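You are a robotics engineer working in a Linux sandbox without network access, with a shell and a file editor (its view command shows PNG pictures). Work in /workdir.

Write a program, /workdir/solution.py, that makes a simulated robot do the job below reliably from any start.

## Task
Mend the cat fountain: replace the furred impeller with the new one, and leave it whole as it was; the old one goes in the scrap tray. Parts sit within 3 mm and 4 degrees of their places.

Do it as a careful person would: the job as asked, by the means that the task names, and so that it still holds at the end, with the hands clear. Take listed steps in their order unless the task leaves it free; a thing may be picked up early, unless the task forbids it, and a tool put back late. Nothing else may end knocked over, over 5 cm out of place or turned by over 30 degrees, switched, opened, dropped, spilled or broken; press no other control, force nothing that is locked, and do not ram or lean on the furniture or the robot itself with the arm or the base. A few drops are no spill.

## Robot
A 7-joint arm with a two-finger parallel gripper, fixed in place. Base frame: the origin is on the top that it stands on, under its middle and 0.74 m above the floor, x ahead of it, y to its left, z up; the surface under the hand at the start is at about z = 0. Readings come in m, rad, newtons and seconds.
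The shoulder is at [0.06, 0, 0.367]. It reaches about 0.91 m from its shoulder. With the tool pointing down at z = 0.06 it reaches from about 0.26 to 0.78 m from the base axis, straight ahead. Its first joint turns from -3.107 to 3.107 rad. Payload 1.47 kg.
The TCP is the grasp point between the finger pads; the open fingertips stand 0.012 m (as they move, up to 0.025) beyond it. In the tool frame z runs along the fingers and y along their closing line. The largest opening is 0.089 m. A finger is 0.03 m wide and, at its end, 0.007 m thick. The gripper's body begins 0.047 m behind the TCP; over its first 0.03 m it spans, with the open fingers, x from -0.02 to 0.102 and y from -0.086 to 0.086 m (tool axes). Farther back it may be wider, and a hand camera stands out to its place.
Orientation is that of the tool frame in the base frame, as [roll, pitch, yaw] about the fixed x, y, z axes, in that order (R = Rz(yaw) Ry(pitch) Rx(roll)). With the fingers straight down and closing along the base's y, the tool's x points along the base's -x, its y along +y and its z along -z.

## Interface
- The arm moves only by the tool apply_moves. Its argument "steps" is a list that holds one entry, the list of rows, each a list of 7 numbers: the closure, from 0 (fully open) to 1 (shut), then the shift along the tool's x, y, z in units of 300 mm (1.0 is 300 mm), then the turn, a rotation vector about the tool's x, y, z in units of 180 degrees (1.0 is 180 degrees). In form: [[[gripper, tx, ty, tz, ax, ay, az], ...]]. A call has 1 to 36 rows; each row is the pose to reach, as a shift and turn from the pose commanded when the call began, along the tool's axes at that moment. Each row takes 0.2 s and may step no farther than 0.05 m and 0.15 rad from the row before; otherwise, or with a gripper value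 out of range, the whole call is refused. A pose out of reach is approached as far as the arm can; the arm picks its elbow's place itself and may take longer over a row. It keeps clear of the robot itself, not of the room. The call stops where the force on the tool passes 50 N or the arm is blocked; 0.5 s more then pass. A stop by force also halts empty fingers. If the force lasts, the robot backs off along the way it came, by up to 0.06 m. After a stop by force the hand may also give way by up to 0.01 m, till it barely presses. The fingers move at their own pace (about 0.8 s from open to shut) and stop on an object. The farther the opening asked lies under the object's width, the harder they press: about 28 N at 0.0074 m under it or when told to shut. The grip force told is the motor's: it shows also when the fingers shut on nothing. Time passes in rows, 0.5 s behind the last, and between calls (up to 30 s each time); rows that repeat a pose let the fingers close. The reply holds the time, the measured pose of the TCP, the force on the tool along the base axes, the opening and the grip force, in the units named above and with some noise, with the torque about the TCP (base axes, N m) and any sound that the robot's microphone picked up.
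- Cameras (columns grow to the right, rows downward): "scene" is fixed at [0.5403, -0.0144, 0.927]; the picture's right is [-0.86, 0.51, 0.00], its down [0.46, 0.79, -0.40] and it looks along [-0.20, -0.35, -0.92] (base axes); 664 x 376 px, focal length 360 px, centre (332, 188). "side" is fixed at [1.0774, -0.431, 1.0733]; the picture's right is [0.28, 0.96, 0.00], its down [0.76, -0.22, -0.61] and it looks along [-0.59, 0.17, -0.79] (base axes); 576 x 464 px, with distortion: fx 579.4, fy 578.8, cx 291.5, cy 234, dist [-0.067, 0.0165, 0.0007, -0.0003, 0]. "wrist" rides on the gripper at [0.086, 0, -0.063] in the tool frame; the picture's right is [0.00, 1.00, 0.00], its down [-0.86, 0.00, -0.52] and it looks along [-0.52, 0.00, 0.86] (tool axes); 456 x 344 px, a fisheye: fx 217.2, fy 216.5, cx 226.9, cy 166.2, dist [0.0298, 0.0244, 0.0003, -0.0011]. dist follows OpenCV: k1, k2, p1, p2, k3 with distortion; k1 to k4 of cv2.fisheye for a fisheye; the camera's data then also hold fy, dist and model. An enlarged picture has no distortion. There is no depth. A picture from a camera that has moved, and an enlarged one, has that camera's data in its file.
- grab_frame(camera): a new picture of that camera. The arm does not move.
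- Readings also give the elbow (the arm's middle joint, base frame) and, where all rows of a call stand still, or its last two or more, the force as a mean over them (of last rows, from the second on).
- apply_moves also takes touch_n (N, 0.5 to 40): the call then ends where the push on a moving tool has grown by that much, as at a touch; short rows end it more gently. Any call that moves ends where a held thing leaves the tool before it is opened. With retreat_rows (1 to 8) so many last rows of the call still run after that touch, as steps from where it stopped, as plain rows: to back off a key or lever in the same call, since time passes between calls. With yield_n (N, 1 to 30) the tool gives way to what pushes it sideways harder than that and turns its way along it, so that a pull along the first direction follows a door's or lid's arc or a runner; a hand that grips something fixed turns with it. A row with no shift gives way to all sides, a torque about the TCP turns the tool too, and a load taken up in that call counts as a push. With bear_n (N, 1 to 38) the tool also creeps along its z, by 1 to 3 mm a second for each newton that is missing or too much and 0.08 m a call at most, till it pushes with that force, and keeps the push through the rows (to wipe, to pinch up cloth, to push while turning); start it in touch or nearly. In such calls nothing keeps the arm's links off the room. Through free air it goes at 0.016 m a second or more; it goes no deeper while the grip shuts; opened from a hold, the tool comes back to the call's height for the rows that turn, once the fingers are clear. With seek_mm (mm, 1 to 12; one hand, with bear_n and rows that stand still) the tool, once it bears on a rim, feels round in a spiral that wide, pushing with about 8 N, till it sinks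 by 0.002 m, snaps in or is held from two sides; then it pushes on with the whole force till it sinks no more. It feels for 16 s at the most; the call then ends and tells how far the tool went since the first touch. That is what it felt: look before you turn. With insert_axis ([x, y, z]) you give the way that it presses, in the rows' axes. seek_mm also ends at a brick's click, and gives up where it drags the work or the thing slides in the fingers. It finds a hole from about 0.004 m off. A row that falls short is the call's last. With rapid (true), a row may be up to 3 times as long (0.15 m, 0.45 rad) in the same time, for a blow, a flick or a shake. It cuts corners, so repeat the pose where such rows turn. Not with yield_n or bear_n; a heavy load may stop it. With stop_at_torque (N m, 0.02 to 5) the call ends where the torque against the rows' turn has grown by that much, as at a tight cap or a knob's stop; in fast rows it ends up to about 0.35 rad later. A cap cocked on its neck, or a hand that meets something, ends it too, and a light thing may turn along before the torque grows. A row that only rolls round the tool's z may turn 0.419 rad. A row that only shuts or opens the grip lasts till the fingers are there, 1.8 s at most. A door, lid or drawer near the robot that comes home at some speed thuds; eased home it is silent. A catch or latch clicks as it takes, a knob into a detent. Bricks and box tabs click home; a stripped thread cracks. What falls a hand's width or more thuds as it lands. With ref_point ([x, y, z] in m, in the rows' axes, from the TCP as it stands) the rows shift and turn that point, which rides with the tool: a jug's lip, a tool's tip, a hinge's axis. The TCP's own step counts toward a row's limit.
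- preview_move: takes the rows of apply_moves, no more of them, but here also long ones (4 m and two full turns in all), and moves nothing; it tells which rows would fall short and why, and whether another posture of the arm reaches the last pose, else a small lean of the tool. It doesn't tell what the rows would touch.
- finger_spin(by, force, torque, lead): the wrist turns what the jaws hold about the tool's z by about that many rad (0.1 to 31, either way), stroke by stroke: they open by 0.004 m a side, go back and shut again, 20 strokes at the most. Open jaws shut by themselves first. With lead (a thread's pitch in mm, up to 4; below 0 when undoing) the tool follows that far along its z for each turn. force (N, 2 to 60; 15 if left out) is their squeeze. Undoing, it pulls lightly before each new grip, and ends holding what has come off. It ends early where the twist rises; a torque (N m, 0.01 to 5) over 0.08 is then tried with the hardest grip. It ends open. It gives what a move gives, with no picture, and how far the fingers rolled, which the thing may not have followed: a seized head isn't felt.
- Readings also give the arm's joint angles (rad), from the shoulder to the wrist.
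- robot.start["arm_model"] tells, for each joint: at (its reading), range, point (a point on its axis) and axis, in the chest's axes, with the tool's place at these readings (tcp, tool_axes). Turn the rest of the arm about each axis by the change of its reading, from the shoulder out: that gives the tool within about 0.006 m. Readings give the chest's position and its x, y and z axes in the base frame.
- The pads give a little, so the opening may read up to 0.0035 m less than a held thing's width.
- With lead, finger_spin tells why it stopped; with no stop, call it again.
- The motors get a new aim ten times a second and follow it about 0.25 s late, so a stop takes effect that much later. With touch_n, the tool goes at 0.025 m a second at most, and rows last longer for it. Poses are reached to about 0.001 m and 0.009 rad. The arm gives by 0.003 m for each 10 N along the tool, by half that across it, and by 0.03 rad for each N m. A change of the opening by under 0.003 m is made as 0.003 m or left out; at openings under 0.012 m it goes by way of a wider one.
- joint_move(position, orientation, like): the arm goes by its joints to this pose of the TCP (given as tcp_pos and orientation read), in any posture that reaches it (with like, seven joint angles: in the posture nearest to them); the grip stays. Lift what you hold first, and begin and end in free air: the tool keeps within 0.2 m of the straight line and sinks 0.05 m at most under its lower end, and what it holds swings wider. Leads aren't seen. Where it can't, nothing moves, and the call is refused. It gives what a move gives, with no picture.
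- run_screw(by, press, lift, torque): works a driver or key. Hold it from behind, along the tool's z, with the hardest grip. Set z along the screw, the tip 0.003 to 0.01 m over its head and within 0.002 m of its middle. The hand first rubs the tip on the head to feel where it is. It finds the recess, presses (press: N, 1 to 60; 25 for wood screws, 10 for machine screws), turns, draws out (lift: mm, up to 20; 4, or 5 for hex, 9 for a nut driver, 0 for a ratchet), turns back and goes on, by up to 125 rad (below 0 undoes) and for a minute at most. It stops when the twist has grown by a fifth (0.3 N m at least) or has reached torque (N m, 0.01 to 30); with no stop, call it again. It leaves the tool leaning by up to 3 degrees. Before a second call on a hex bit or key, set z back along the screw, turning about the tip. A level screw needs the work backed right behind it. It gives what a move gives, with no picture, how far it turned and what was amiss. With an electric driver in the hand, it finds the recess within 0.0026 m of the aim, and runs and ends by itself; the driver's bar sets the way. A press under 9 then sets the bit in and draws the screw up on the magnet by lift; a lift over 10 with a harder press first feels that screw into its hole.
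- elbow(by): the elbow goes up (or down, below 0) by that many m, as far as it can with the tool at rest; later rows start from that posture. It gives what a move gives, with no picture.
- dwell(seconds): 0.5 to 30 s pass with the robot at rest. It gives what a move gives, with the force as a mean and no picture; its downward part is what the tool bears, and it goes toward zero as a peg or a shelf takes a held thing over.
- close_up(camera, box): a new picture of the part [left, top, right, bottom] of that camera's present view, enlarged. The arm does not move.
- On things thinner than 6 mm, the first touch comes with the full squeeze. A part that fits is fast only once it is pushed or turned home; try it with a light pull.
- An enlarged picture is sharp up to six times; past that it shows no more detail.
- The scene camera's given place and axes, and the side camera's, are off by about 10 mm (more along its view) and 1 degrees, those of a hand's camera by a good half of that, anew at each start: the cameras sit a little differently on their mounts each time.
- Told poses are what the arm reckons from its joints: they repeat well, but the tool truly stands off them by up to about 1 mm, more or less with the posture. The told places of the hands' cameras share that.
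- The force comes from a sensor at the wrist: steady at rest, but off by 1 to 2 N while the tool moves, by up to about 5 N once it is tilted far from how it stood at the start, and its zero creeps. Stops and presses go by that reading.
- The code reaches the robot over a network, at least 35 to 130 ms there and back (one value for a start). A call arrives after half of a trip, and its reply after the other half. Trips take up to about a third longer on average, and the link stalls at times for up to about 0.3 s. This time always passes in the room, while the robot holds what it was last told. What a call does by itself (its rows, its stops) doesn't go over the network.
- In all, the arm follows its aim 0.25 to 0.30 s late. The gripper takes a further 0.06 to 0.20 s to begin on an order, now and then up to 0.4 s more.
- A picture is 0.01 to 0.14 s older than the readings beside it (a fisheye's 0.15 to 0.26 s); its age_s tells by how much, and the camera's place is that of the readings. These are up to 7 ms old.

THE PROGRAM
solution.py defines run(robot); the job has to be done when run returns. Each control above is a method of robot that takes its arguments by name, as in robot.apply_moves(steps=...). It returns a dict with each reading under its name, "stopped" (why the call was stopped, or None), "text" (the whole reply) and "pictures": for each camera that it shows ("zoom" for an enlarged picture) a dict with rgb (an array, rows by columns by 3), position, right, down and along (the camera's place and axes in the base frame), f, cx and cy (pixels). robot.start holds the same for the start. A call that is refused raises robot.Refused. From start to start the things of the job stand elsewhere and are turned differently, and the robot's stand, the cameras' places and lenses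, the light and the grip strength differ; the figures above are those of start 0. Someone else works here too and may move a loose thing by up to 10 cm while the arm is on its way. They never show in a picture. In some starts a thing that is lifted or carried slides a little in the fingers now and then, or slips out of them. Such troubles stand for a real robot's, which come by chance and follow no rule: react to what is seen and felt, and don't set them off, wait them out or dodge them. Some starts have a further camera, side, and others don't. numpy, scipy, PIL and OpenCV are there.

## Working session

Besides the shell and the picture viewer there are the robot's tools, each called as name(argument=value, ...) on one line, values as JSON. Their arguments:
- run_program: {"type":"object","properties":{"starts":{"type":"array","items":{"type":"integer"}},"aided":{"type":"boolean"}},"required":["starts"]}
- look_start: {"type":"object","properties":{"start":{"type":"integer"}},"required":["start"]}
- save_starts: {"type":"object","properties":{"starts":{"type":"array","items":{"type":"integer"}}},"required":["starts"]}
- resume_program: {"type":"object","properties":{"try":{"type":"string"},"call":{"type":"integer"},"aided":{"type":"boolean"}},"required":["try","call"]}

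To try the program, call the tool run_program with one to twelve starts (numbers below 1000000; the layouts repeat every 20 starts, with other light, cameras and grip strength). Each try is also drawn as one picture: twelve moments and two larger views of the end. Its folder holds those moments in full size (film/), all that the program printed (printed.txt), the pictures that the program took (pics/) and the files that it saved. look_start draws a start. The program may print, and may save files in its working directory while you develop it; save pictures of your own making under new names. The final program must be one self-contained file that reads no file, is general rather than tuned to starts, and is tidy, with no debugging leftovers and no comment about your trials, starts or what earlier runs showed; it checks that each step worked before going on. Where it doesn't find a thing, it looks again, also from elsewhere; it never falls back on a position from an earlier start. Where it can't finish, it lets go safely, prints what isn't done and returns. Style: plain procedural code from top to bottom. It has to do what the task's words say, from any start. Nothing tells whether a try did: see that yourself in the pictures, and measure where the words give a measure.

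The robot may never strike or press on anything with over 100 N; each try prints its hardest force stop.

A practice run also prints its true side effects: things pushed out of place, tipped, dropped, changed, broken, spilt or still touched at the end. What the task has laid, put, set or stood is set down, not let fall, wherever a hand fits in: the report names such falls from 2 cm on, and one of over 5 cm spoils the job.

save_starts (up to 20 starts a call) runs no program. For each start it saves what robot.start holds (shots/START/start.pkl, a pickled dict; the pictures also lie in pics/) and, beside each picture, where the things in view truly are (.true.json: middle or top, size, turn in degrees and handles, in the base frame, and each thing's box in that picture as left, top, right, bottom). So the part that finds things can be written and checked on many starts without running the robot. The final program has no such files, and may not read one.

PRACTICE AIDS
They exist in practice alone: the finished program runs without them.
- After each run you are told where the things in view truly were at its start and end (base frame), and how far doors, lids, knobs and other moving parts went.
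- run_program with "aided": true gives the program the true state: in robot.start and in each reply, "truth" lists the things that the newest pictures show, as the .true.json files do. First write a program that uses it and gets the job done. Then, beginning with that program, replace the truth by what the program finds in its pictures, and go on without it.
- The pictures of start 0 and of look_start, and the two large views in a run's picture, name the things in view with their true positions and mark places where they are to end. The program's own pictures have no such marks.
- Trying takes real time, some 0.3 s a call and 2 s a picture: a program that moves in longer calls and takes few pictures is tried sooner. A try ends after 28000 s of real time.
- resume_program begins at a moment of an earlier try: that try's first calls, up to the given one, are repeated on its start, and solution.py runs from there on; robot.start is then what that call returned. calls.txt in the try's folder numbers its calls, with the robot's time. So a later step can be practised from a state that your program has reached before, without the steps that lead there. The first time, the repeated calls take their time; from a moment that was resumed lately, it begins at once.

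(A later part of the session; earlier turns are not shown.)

View /workdir/m_7001.png

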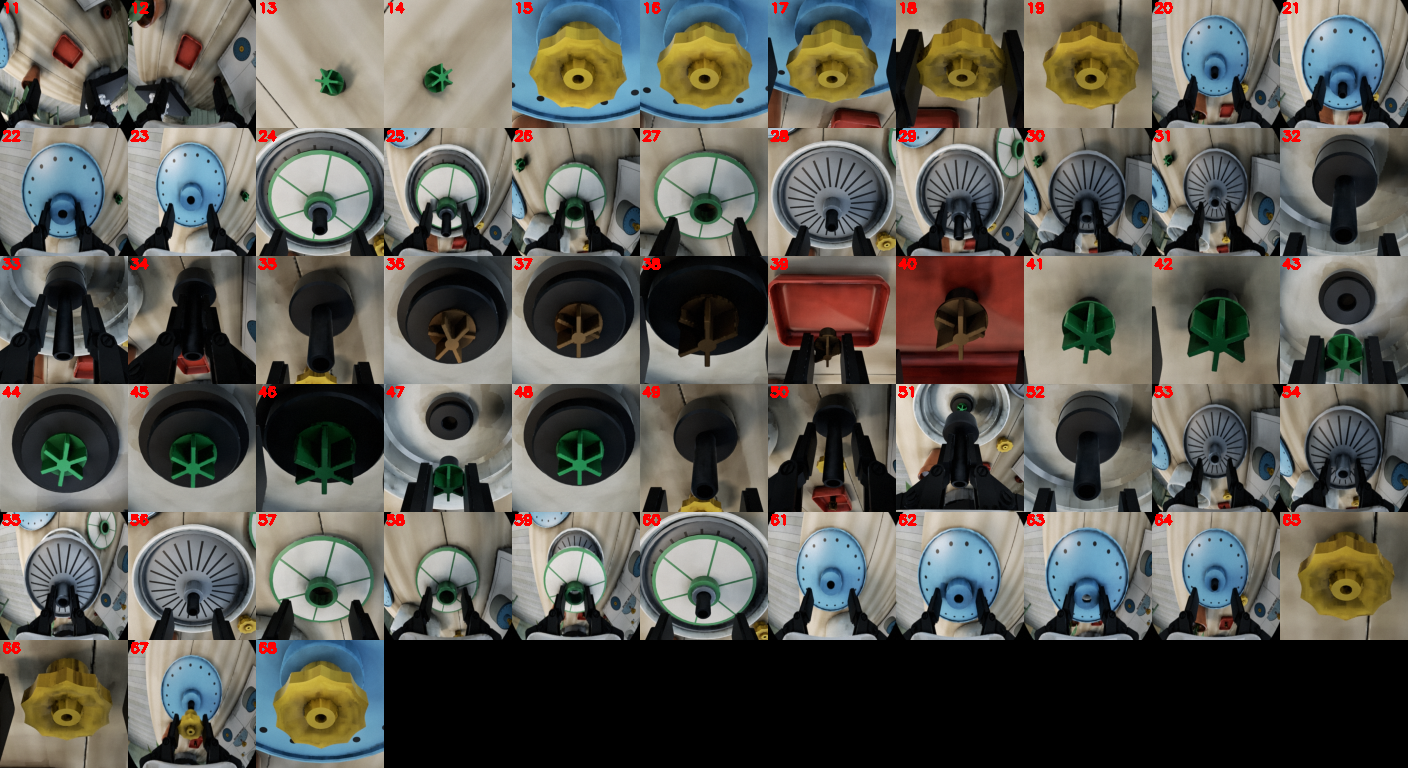

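View /workdir/m_7005.png

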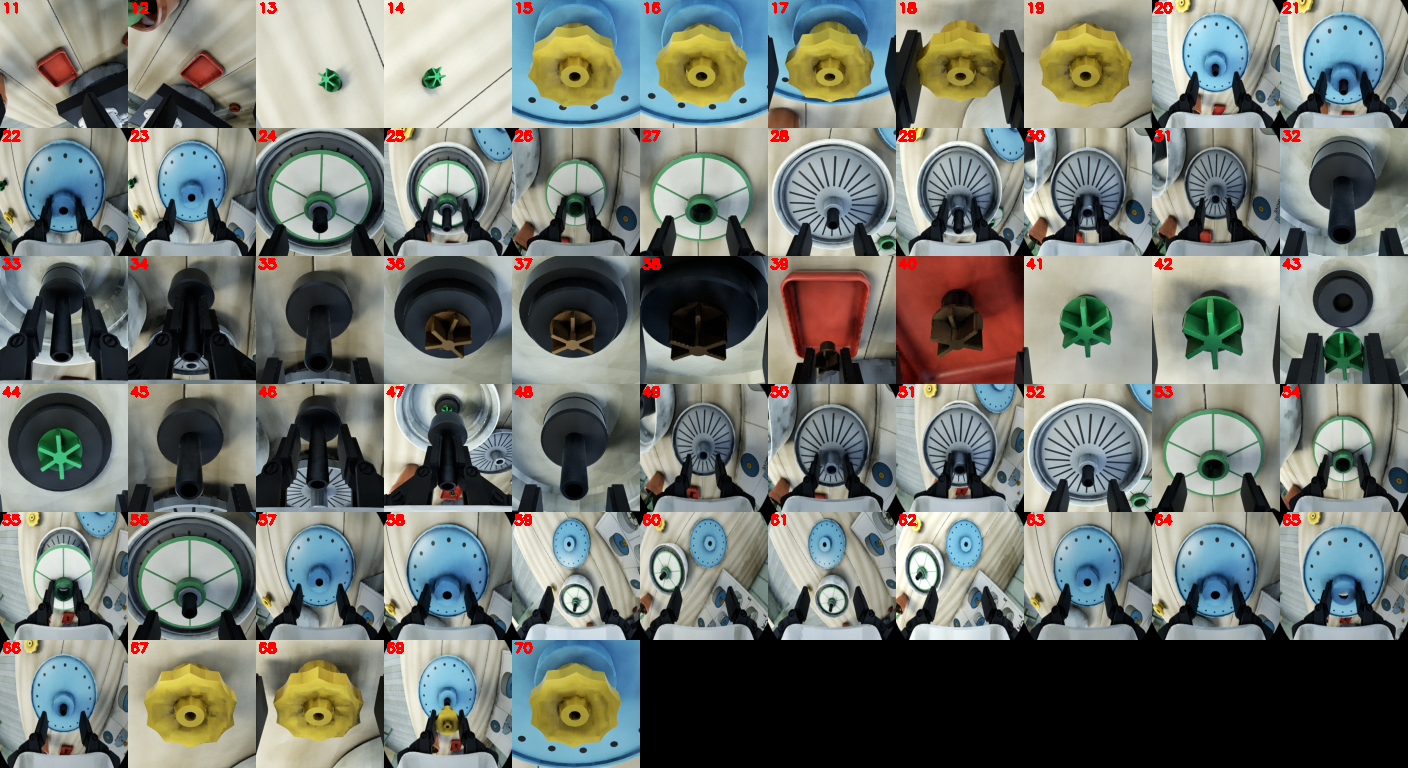

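View /workdir/m_7007.png

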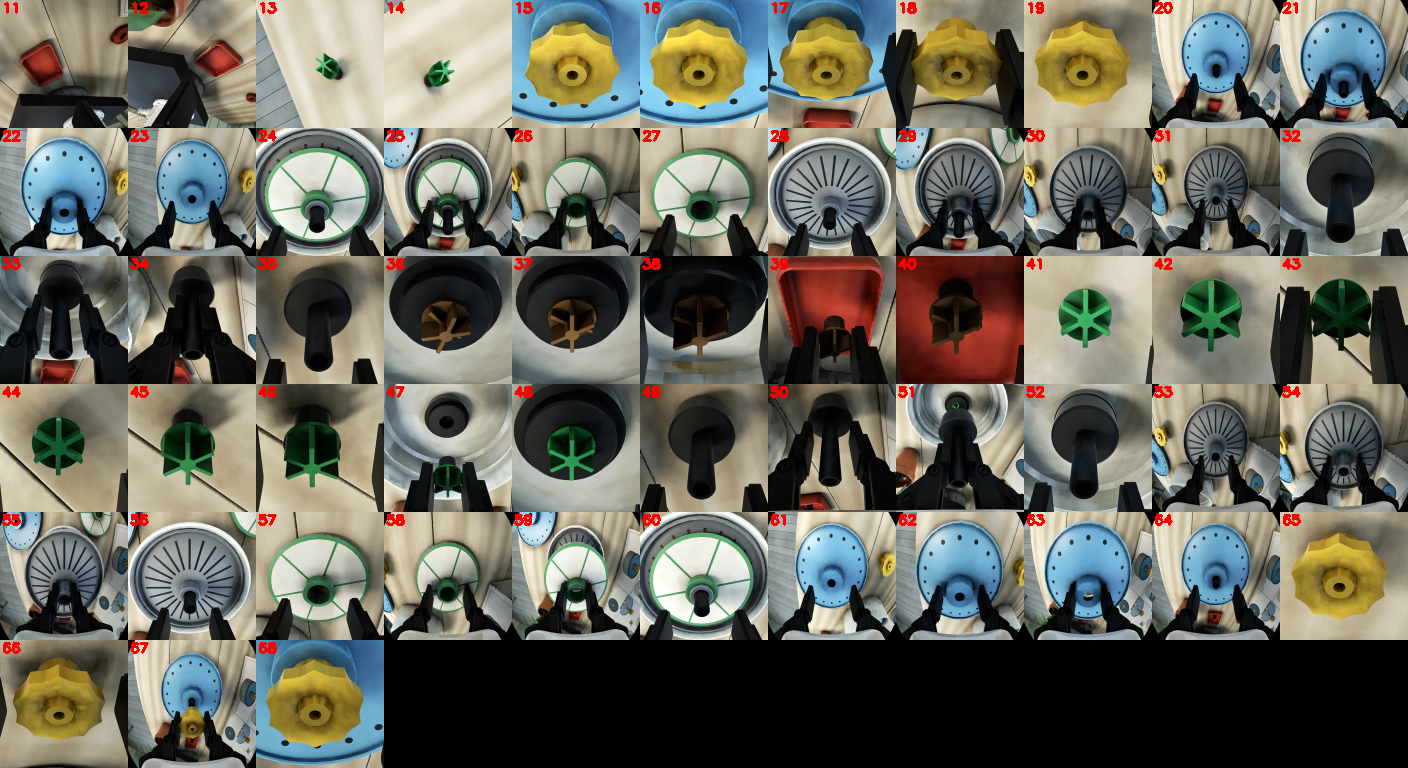

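View /workdir/m_7011.png

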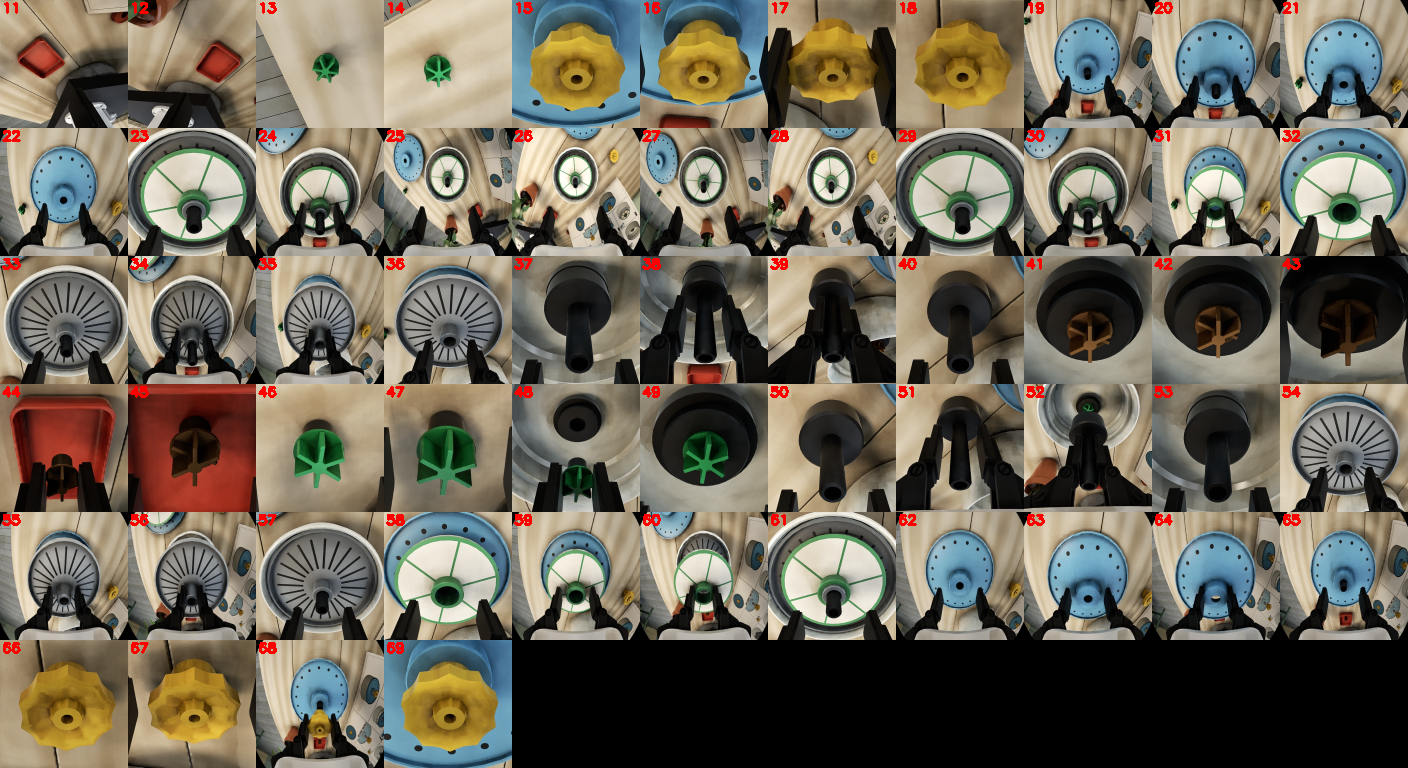

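View /workdir/m_7018.png

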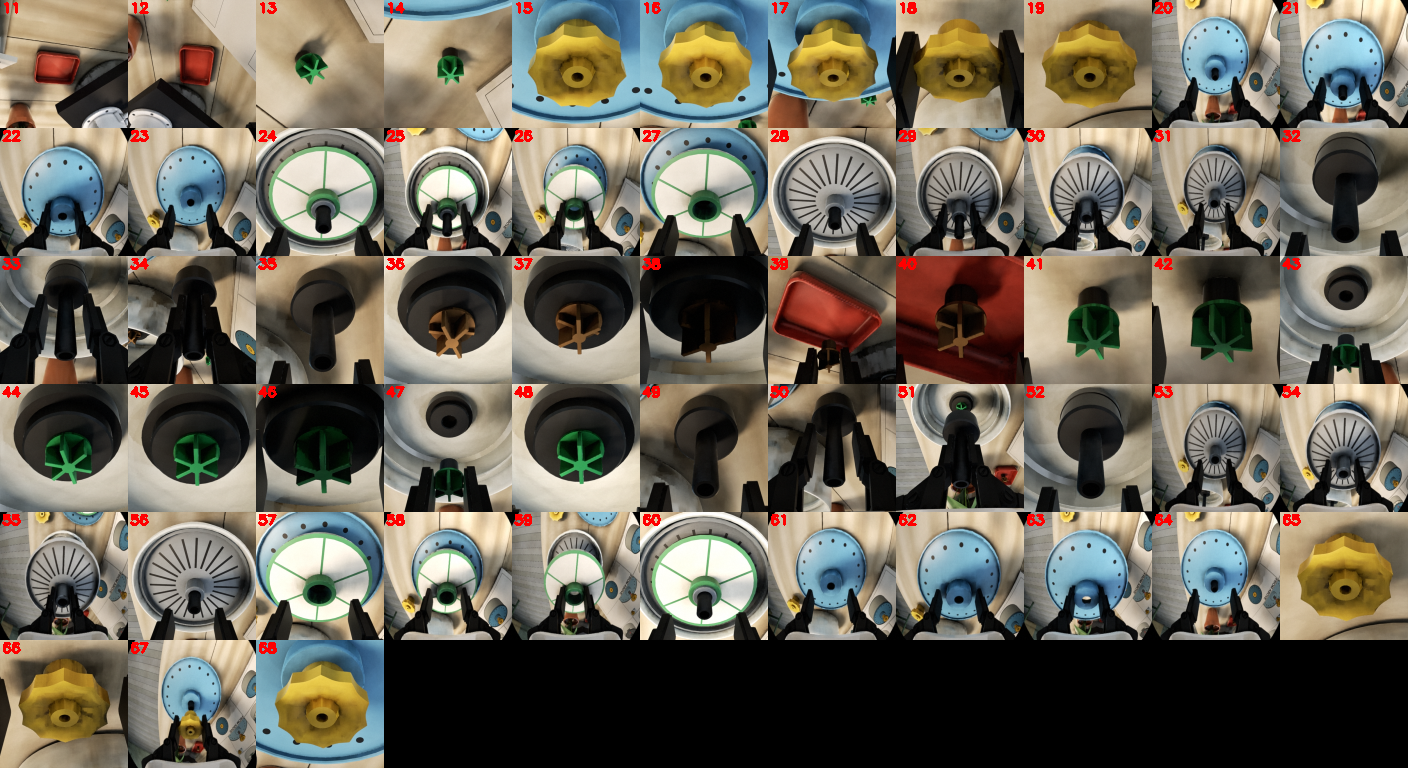

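```bash
cd /workdir && python - <<'EOF'
for d,k in (('runs/045_start7005',58),('runs/046_start7011',24)):
    L=open(d+'/calls.txt').read().strip().split('\n')
    P=[i for i,l in enumerate(L) if 'grab_frame' in l or 'close_up' in l]
    print(d,L[P[k]:P[k+1]+1])
EOF
cat > solution.py <<'EOF'
def run(robot):
    s = robot.start
    print(s['t'], s['tcp_pos'], s['grip_width'], s['stopped'], [l for l in s['text'].split('\n') if l.startswith('heard')])
EOF
```

```text
runs/045_start7005 ['281 399.9 s grab_frame', '282 401.1 s apply_moves', '283 402.5 s apply_moves', '284 404.2 s apply_moves', '285 405.8 s apply_moves', '286 406.7 s apply_moves', '287 408.9 s apply_moves', '288 409.0 s grab_frame']
runs/046_start7011 ['91 143.0 s grab_frame', '92 144.2 s apply_moves', '93 146.3 s apply_moves', '94 148.5 s apply_moves', '95 148.6 s grab_frame']
```

resume_program(try="045_start7005", call=285, aided=true)

```text
start 7005: the program ran to its end; ended at 406 s after 0 calls; force stops 0; side effects: none; picture: runs/051_start7005/film.png
truly, at the start (base frame, m): fountain basin middle [0.175, -0.526, 0.036], turned 40.0 degrees; new impeller middle [0.258, -0.734, 0.014], turned 120.0 degrees; drinking dish middle [0.175, -0.526, 0.079], turned 40.0 degrees; flower spout middle [0.175, -0.526, 0.108], turned 40.0 degrees; scrap tray inside top [0.08, -0.19, 0.004], turned -90.0 degrees; jade cutting middle [0.26, -0.27, 0.094], turned -73.0 degrees; scrap tray middle [0.08, -0.19, 0.011], turned 90.0 degrees
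truly, at the end (base frame, m): fountain basin middle [0.172, -0.526, 0.036], turned 40.0 degrees; new impeller middle [0.173, -0.526, 0.028], turned 161.0 degrees; filter carrier middle [0.172, -0.526, 0.065], turned 40.0 degrees; carbon filter middle [0.172, -0.526, 0.064], turned 40.0 degrees; drinking dish middle [0.076, -0.708, 0.013], turned 26.0 degrees; flower spout middle [0.296, -0.627, 0.016], turned 51.0 degrees; pump cover middle [0.172, -0.526, 0.064], turned 42.0 degrees; furred impeller middle [0.079, -0.189, 0.018], turned 27.0 degrees; scrap tray inside top [0.08, -0.19, 0.004], turned -90.0 degrees; cat fountain leaflet middle [-0.185, -0.498, 0.133], turned 101.0 degrees
405.8 [0.0738, -0.7083, 0.1799] 0.0381 None []
```

resume_program(try="046_start7011", call=93, aided=true)

```text
start 7011: the program ran to its end; ended at 146 s after 0 calls; force stops 0; side effects: none; picture: runs/052_start7011/film.png
truly, at the start (base frame, m): fountain basin middle [0.408, -0.346, 0.036], turned 120.0 degrees; new impeller middle [0.651, -0.251, 0.014], turned -162.0 degrees; drinking dish middle [0.408, -0.346, 0.079], turned 120.0 degrees; flower spout middle [0.408, -0.346, 0.108], turned 120.0 degrees; scrap tray inside top [0.191, -0.148, 0.004], turned -45.0 degrees; jade cutting middle [0.375, -0.078, 0.094], turned -27.0 degrees; scrap tray middle [0.191, -0.148, 0.011], turned 135.0 degrees
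truly, at the end (base frame, m): fountain basin middle [0.408, -0.346, 0.036], turned 120.0 degrees; new impeller middle [0.651, -0.251, 0.014], turned -162.0 degrees; filter carrier middle [0.408, -0.346, 0.065], turned 120.0 degrees; carbon filter middle [0.408, -0.346, 0.064], turned 121.0 degrees; drinking dish middle [0.609, -0.387, 0.013], turned 132.0 degrees; flower spout middle [0.468, -0.527, 0.016], turned 111.0 degrees; pump cover middle [0.408, -0.346, 0.064], turned 120.0 degrees; scrap tray inside top [0.191, -0.148, 0.004], turned -45.0 degrees; jade cutting middle [0.375, -0.078, 0.094], turned -27.0 degrees; cat fountain leaflet middle [0.168, -0.481, 0.133], turned 131.0 degrees; scrap tray middle [0.191, -0.148, 0.011], turned 135.0 degrees; cedar ring middle [0.021, -0.262, 0.008], turned -136.0 degrees
146.3 [0.4093, -0.3456, 0.1243] 0.0268 stopped in row 2: the held thing left the tool; the commanded pose is now the measured one []
```

```bash
cd /workdir && cp solution_final.py.txt solution.py && md5sum solution.py runs/046_start7019/solution.py && python -c "import solution"
```

```text
aa5a51cdcef070d6bbed295470a62fb1  solution.py
aa5a51cdcef070d6bbed295470a62fb1  runs/046_start7019/solution.py
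```

```bash
cd /workdir && md5sum solution.py solution_final.py.txt && python -m py_compile solution.py && echo compiles && wc -l solution.py && grep -n -i -E "truth|open\(|pickle|imwrite|\.save\(" solution.py | head
```

```text
aa5a51cdcef070d6bbed295470a62fb1  solution.py
aa5a51cdcef070d6bbed295470a62fb1  solution_final.py.txt
compiles
1589 solution.py
```

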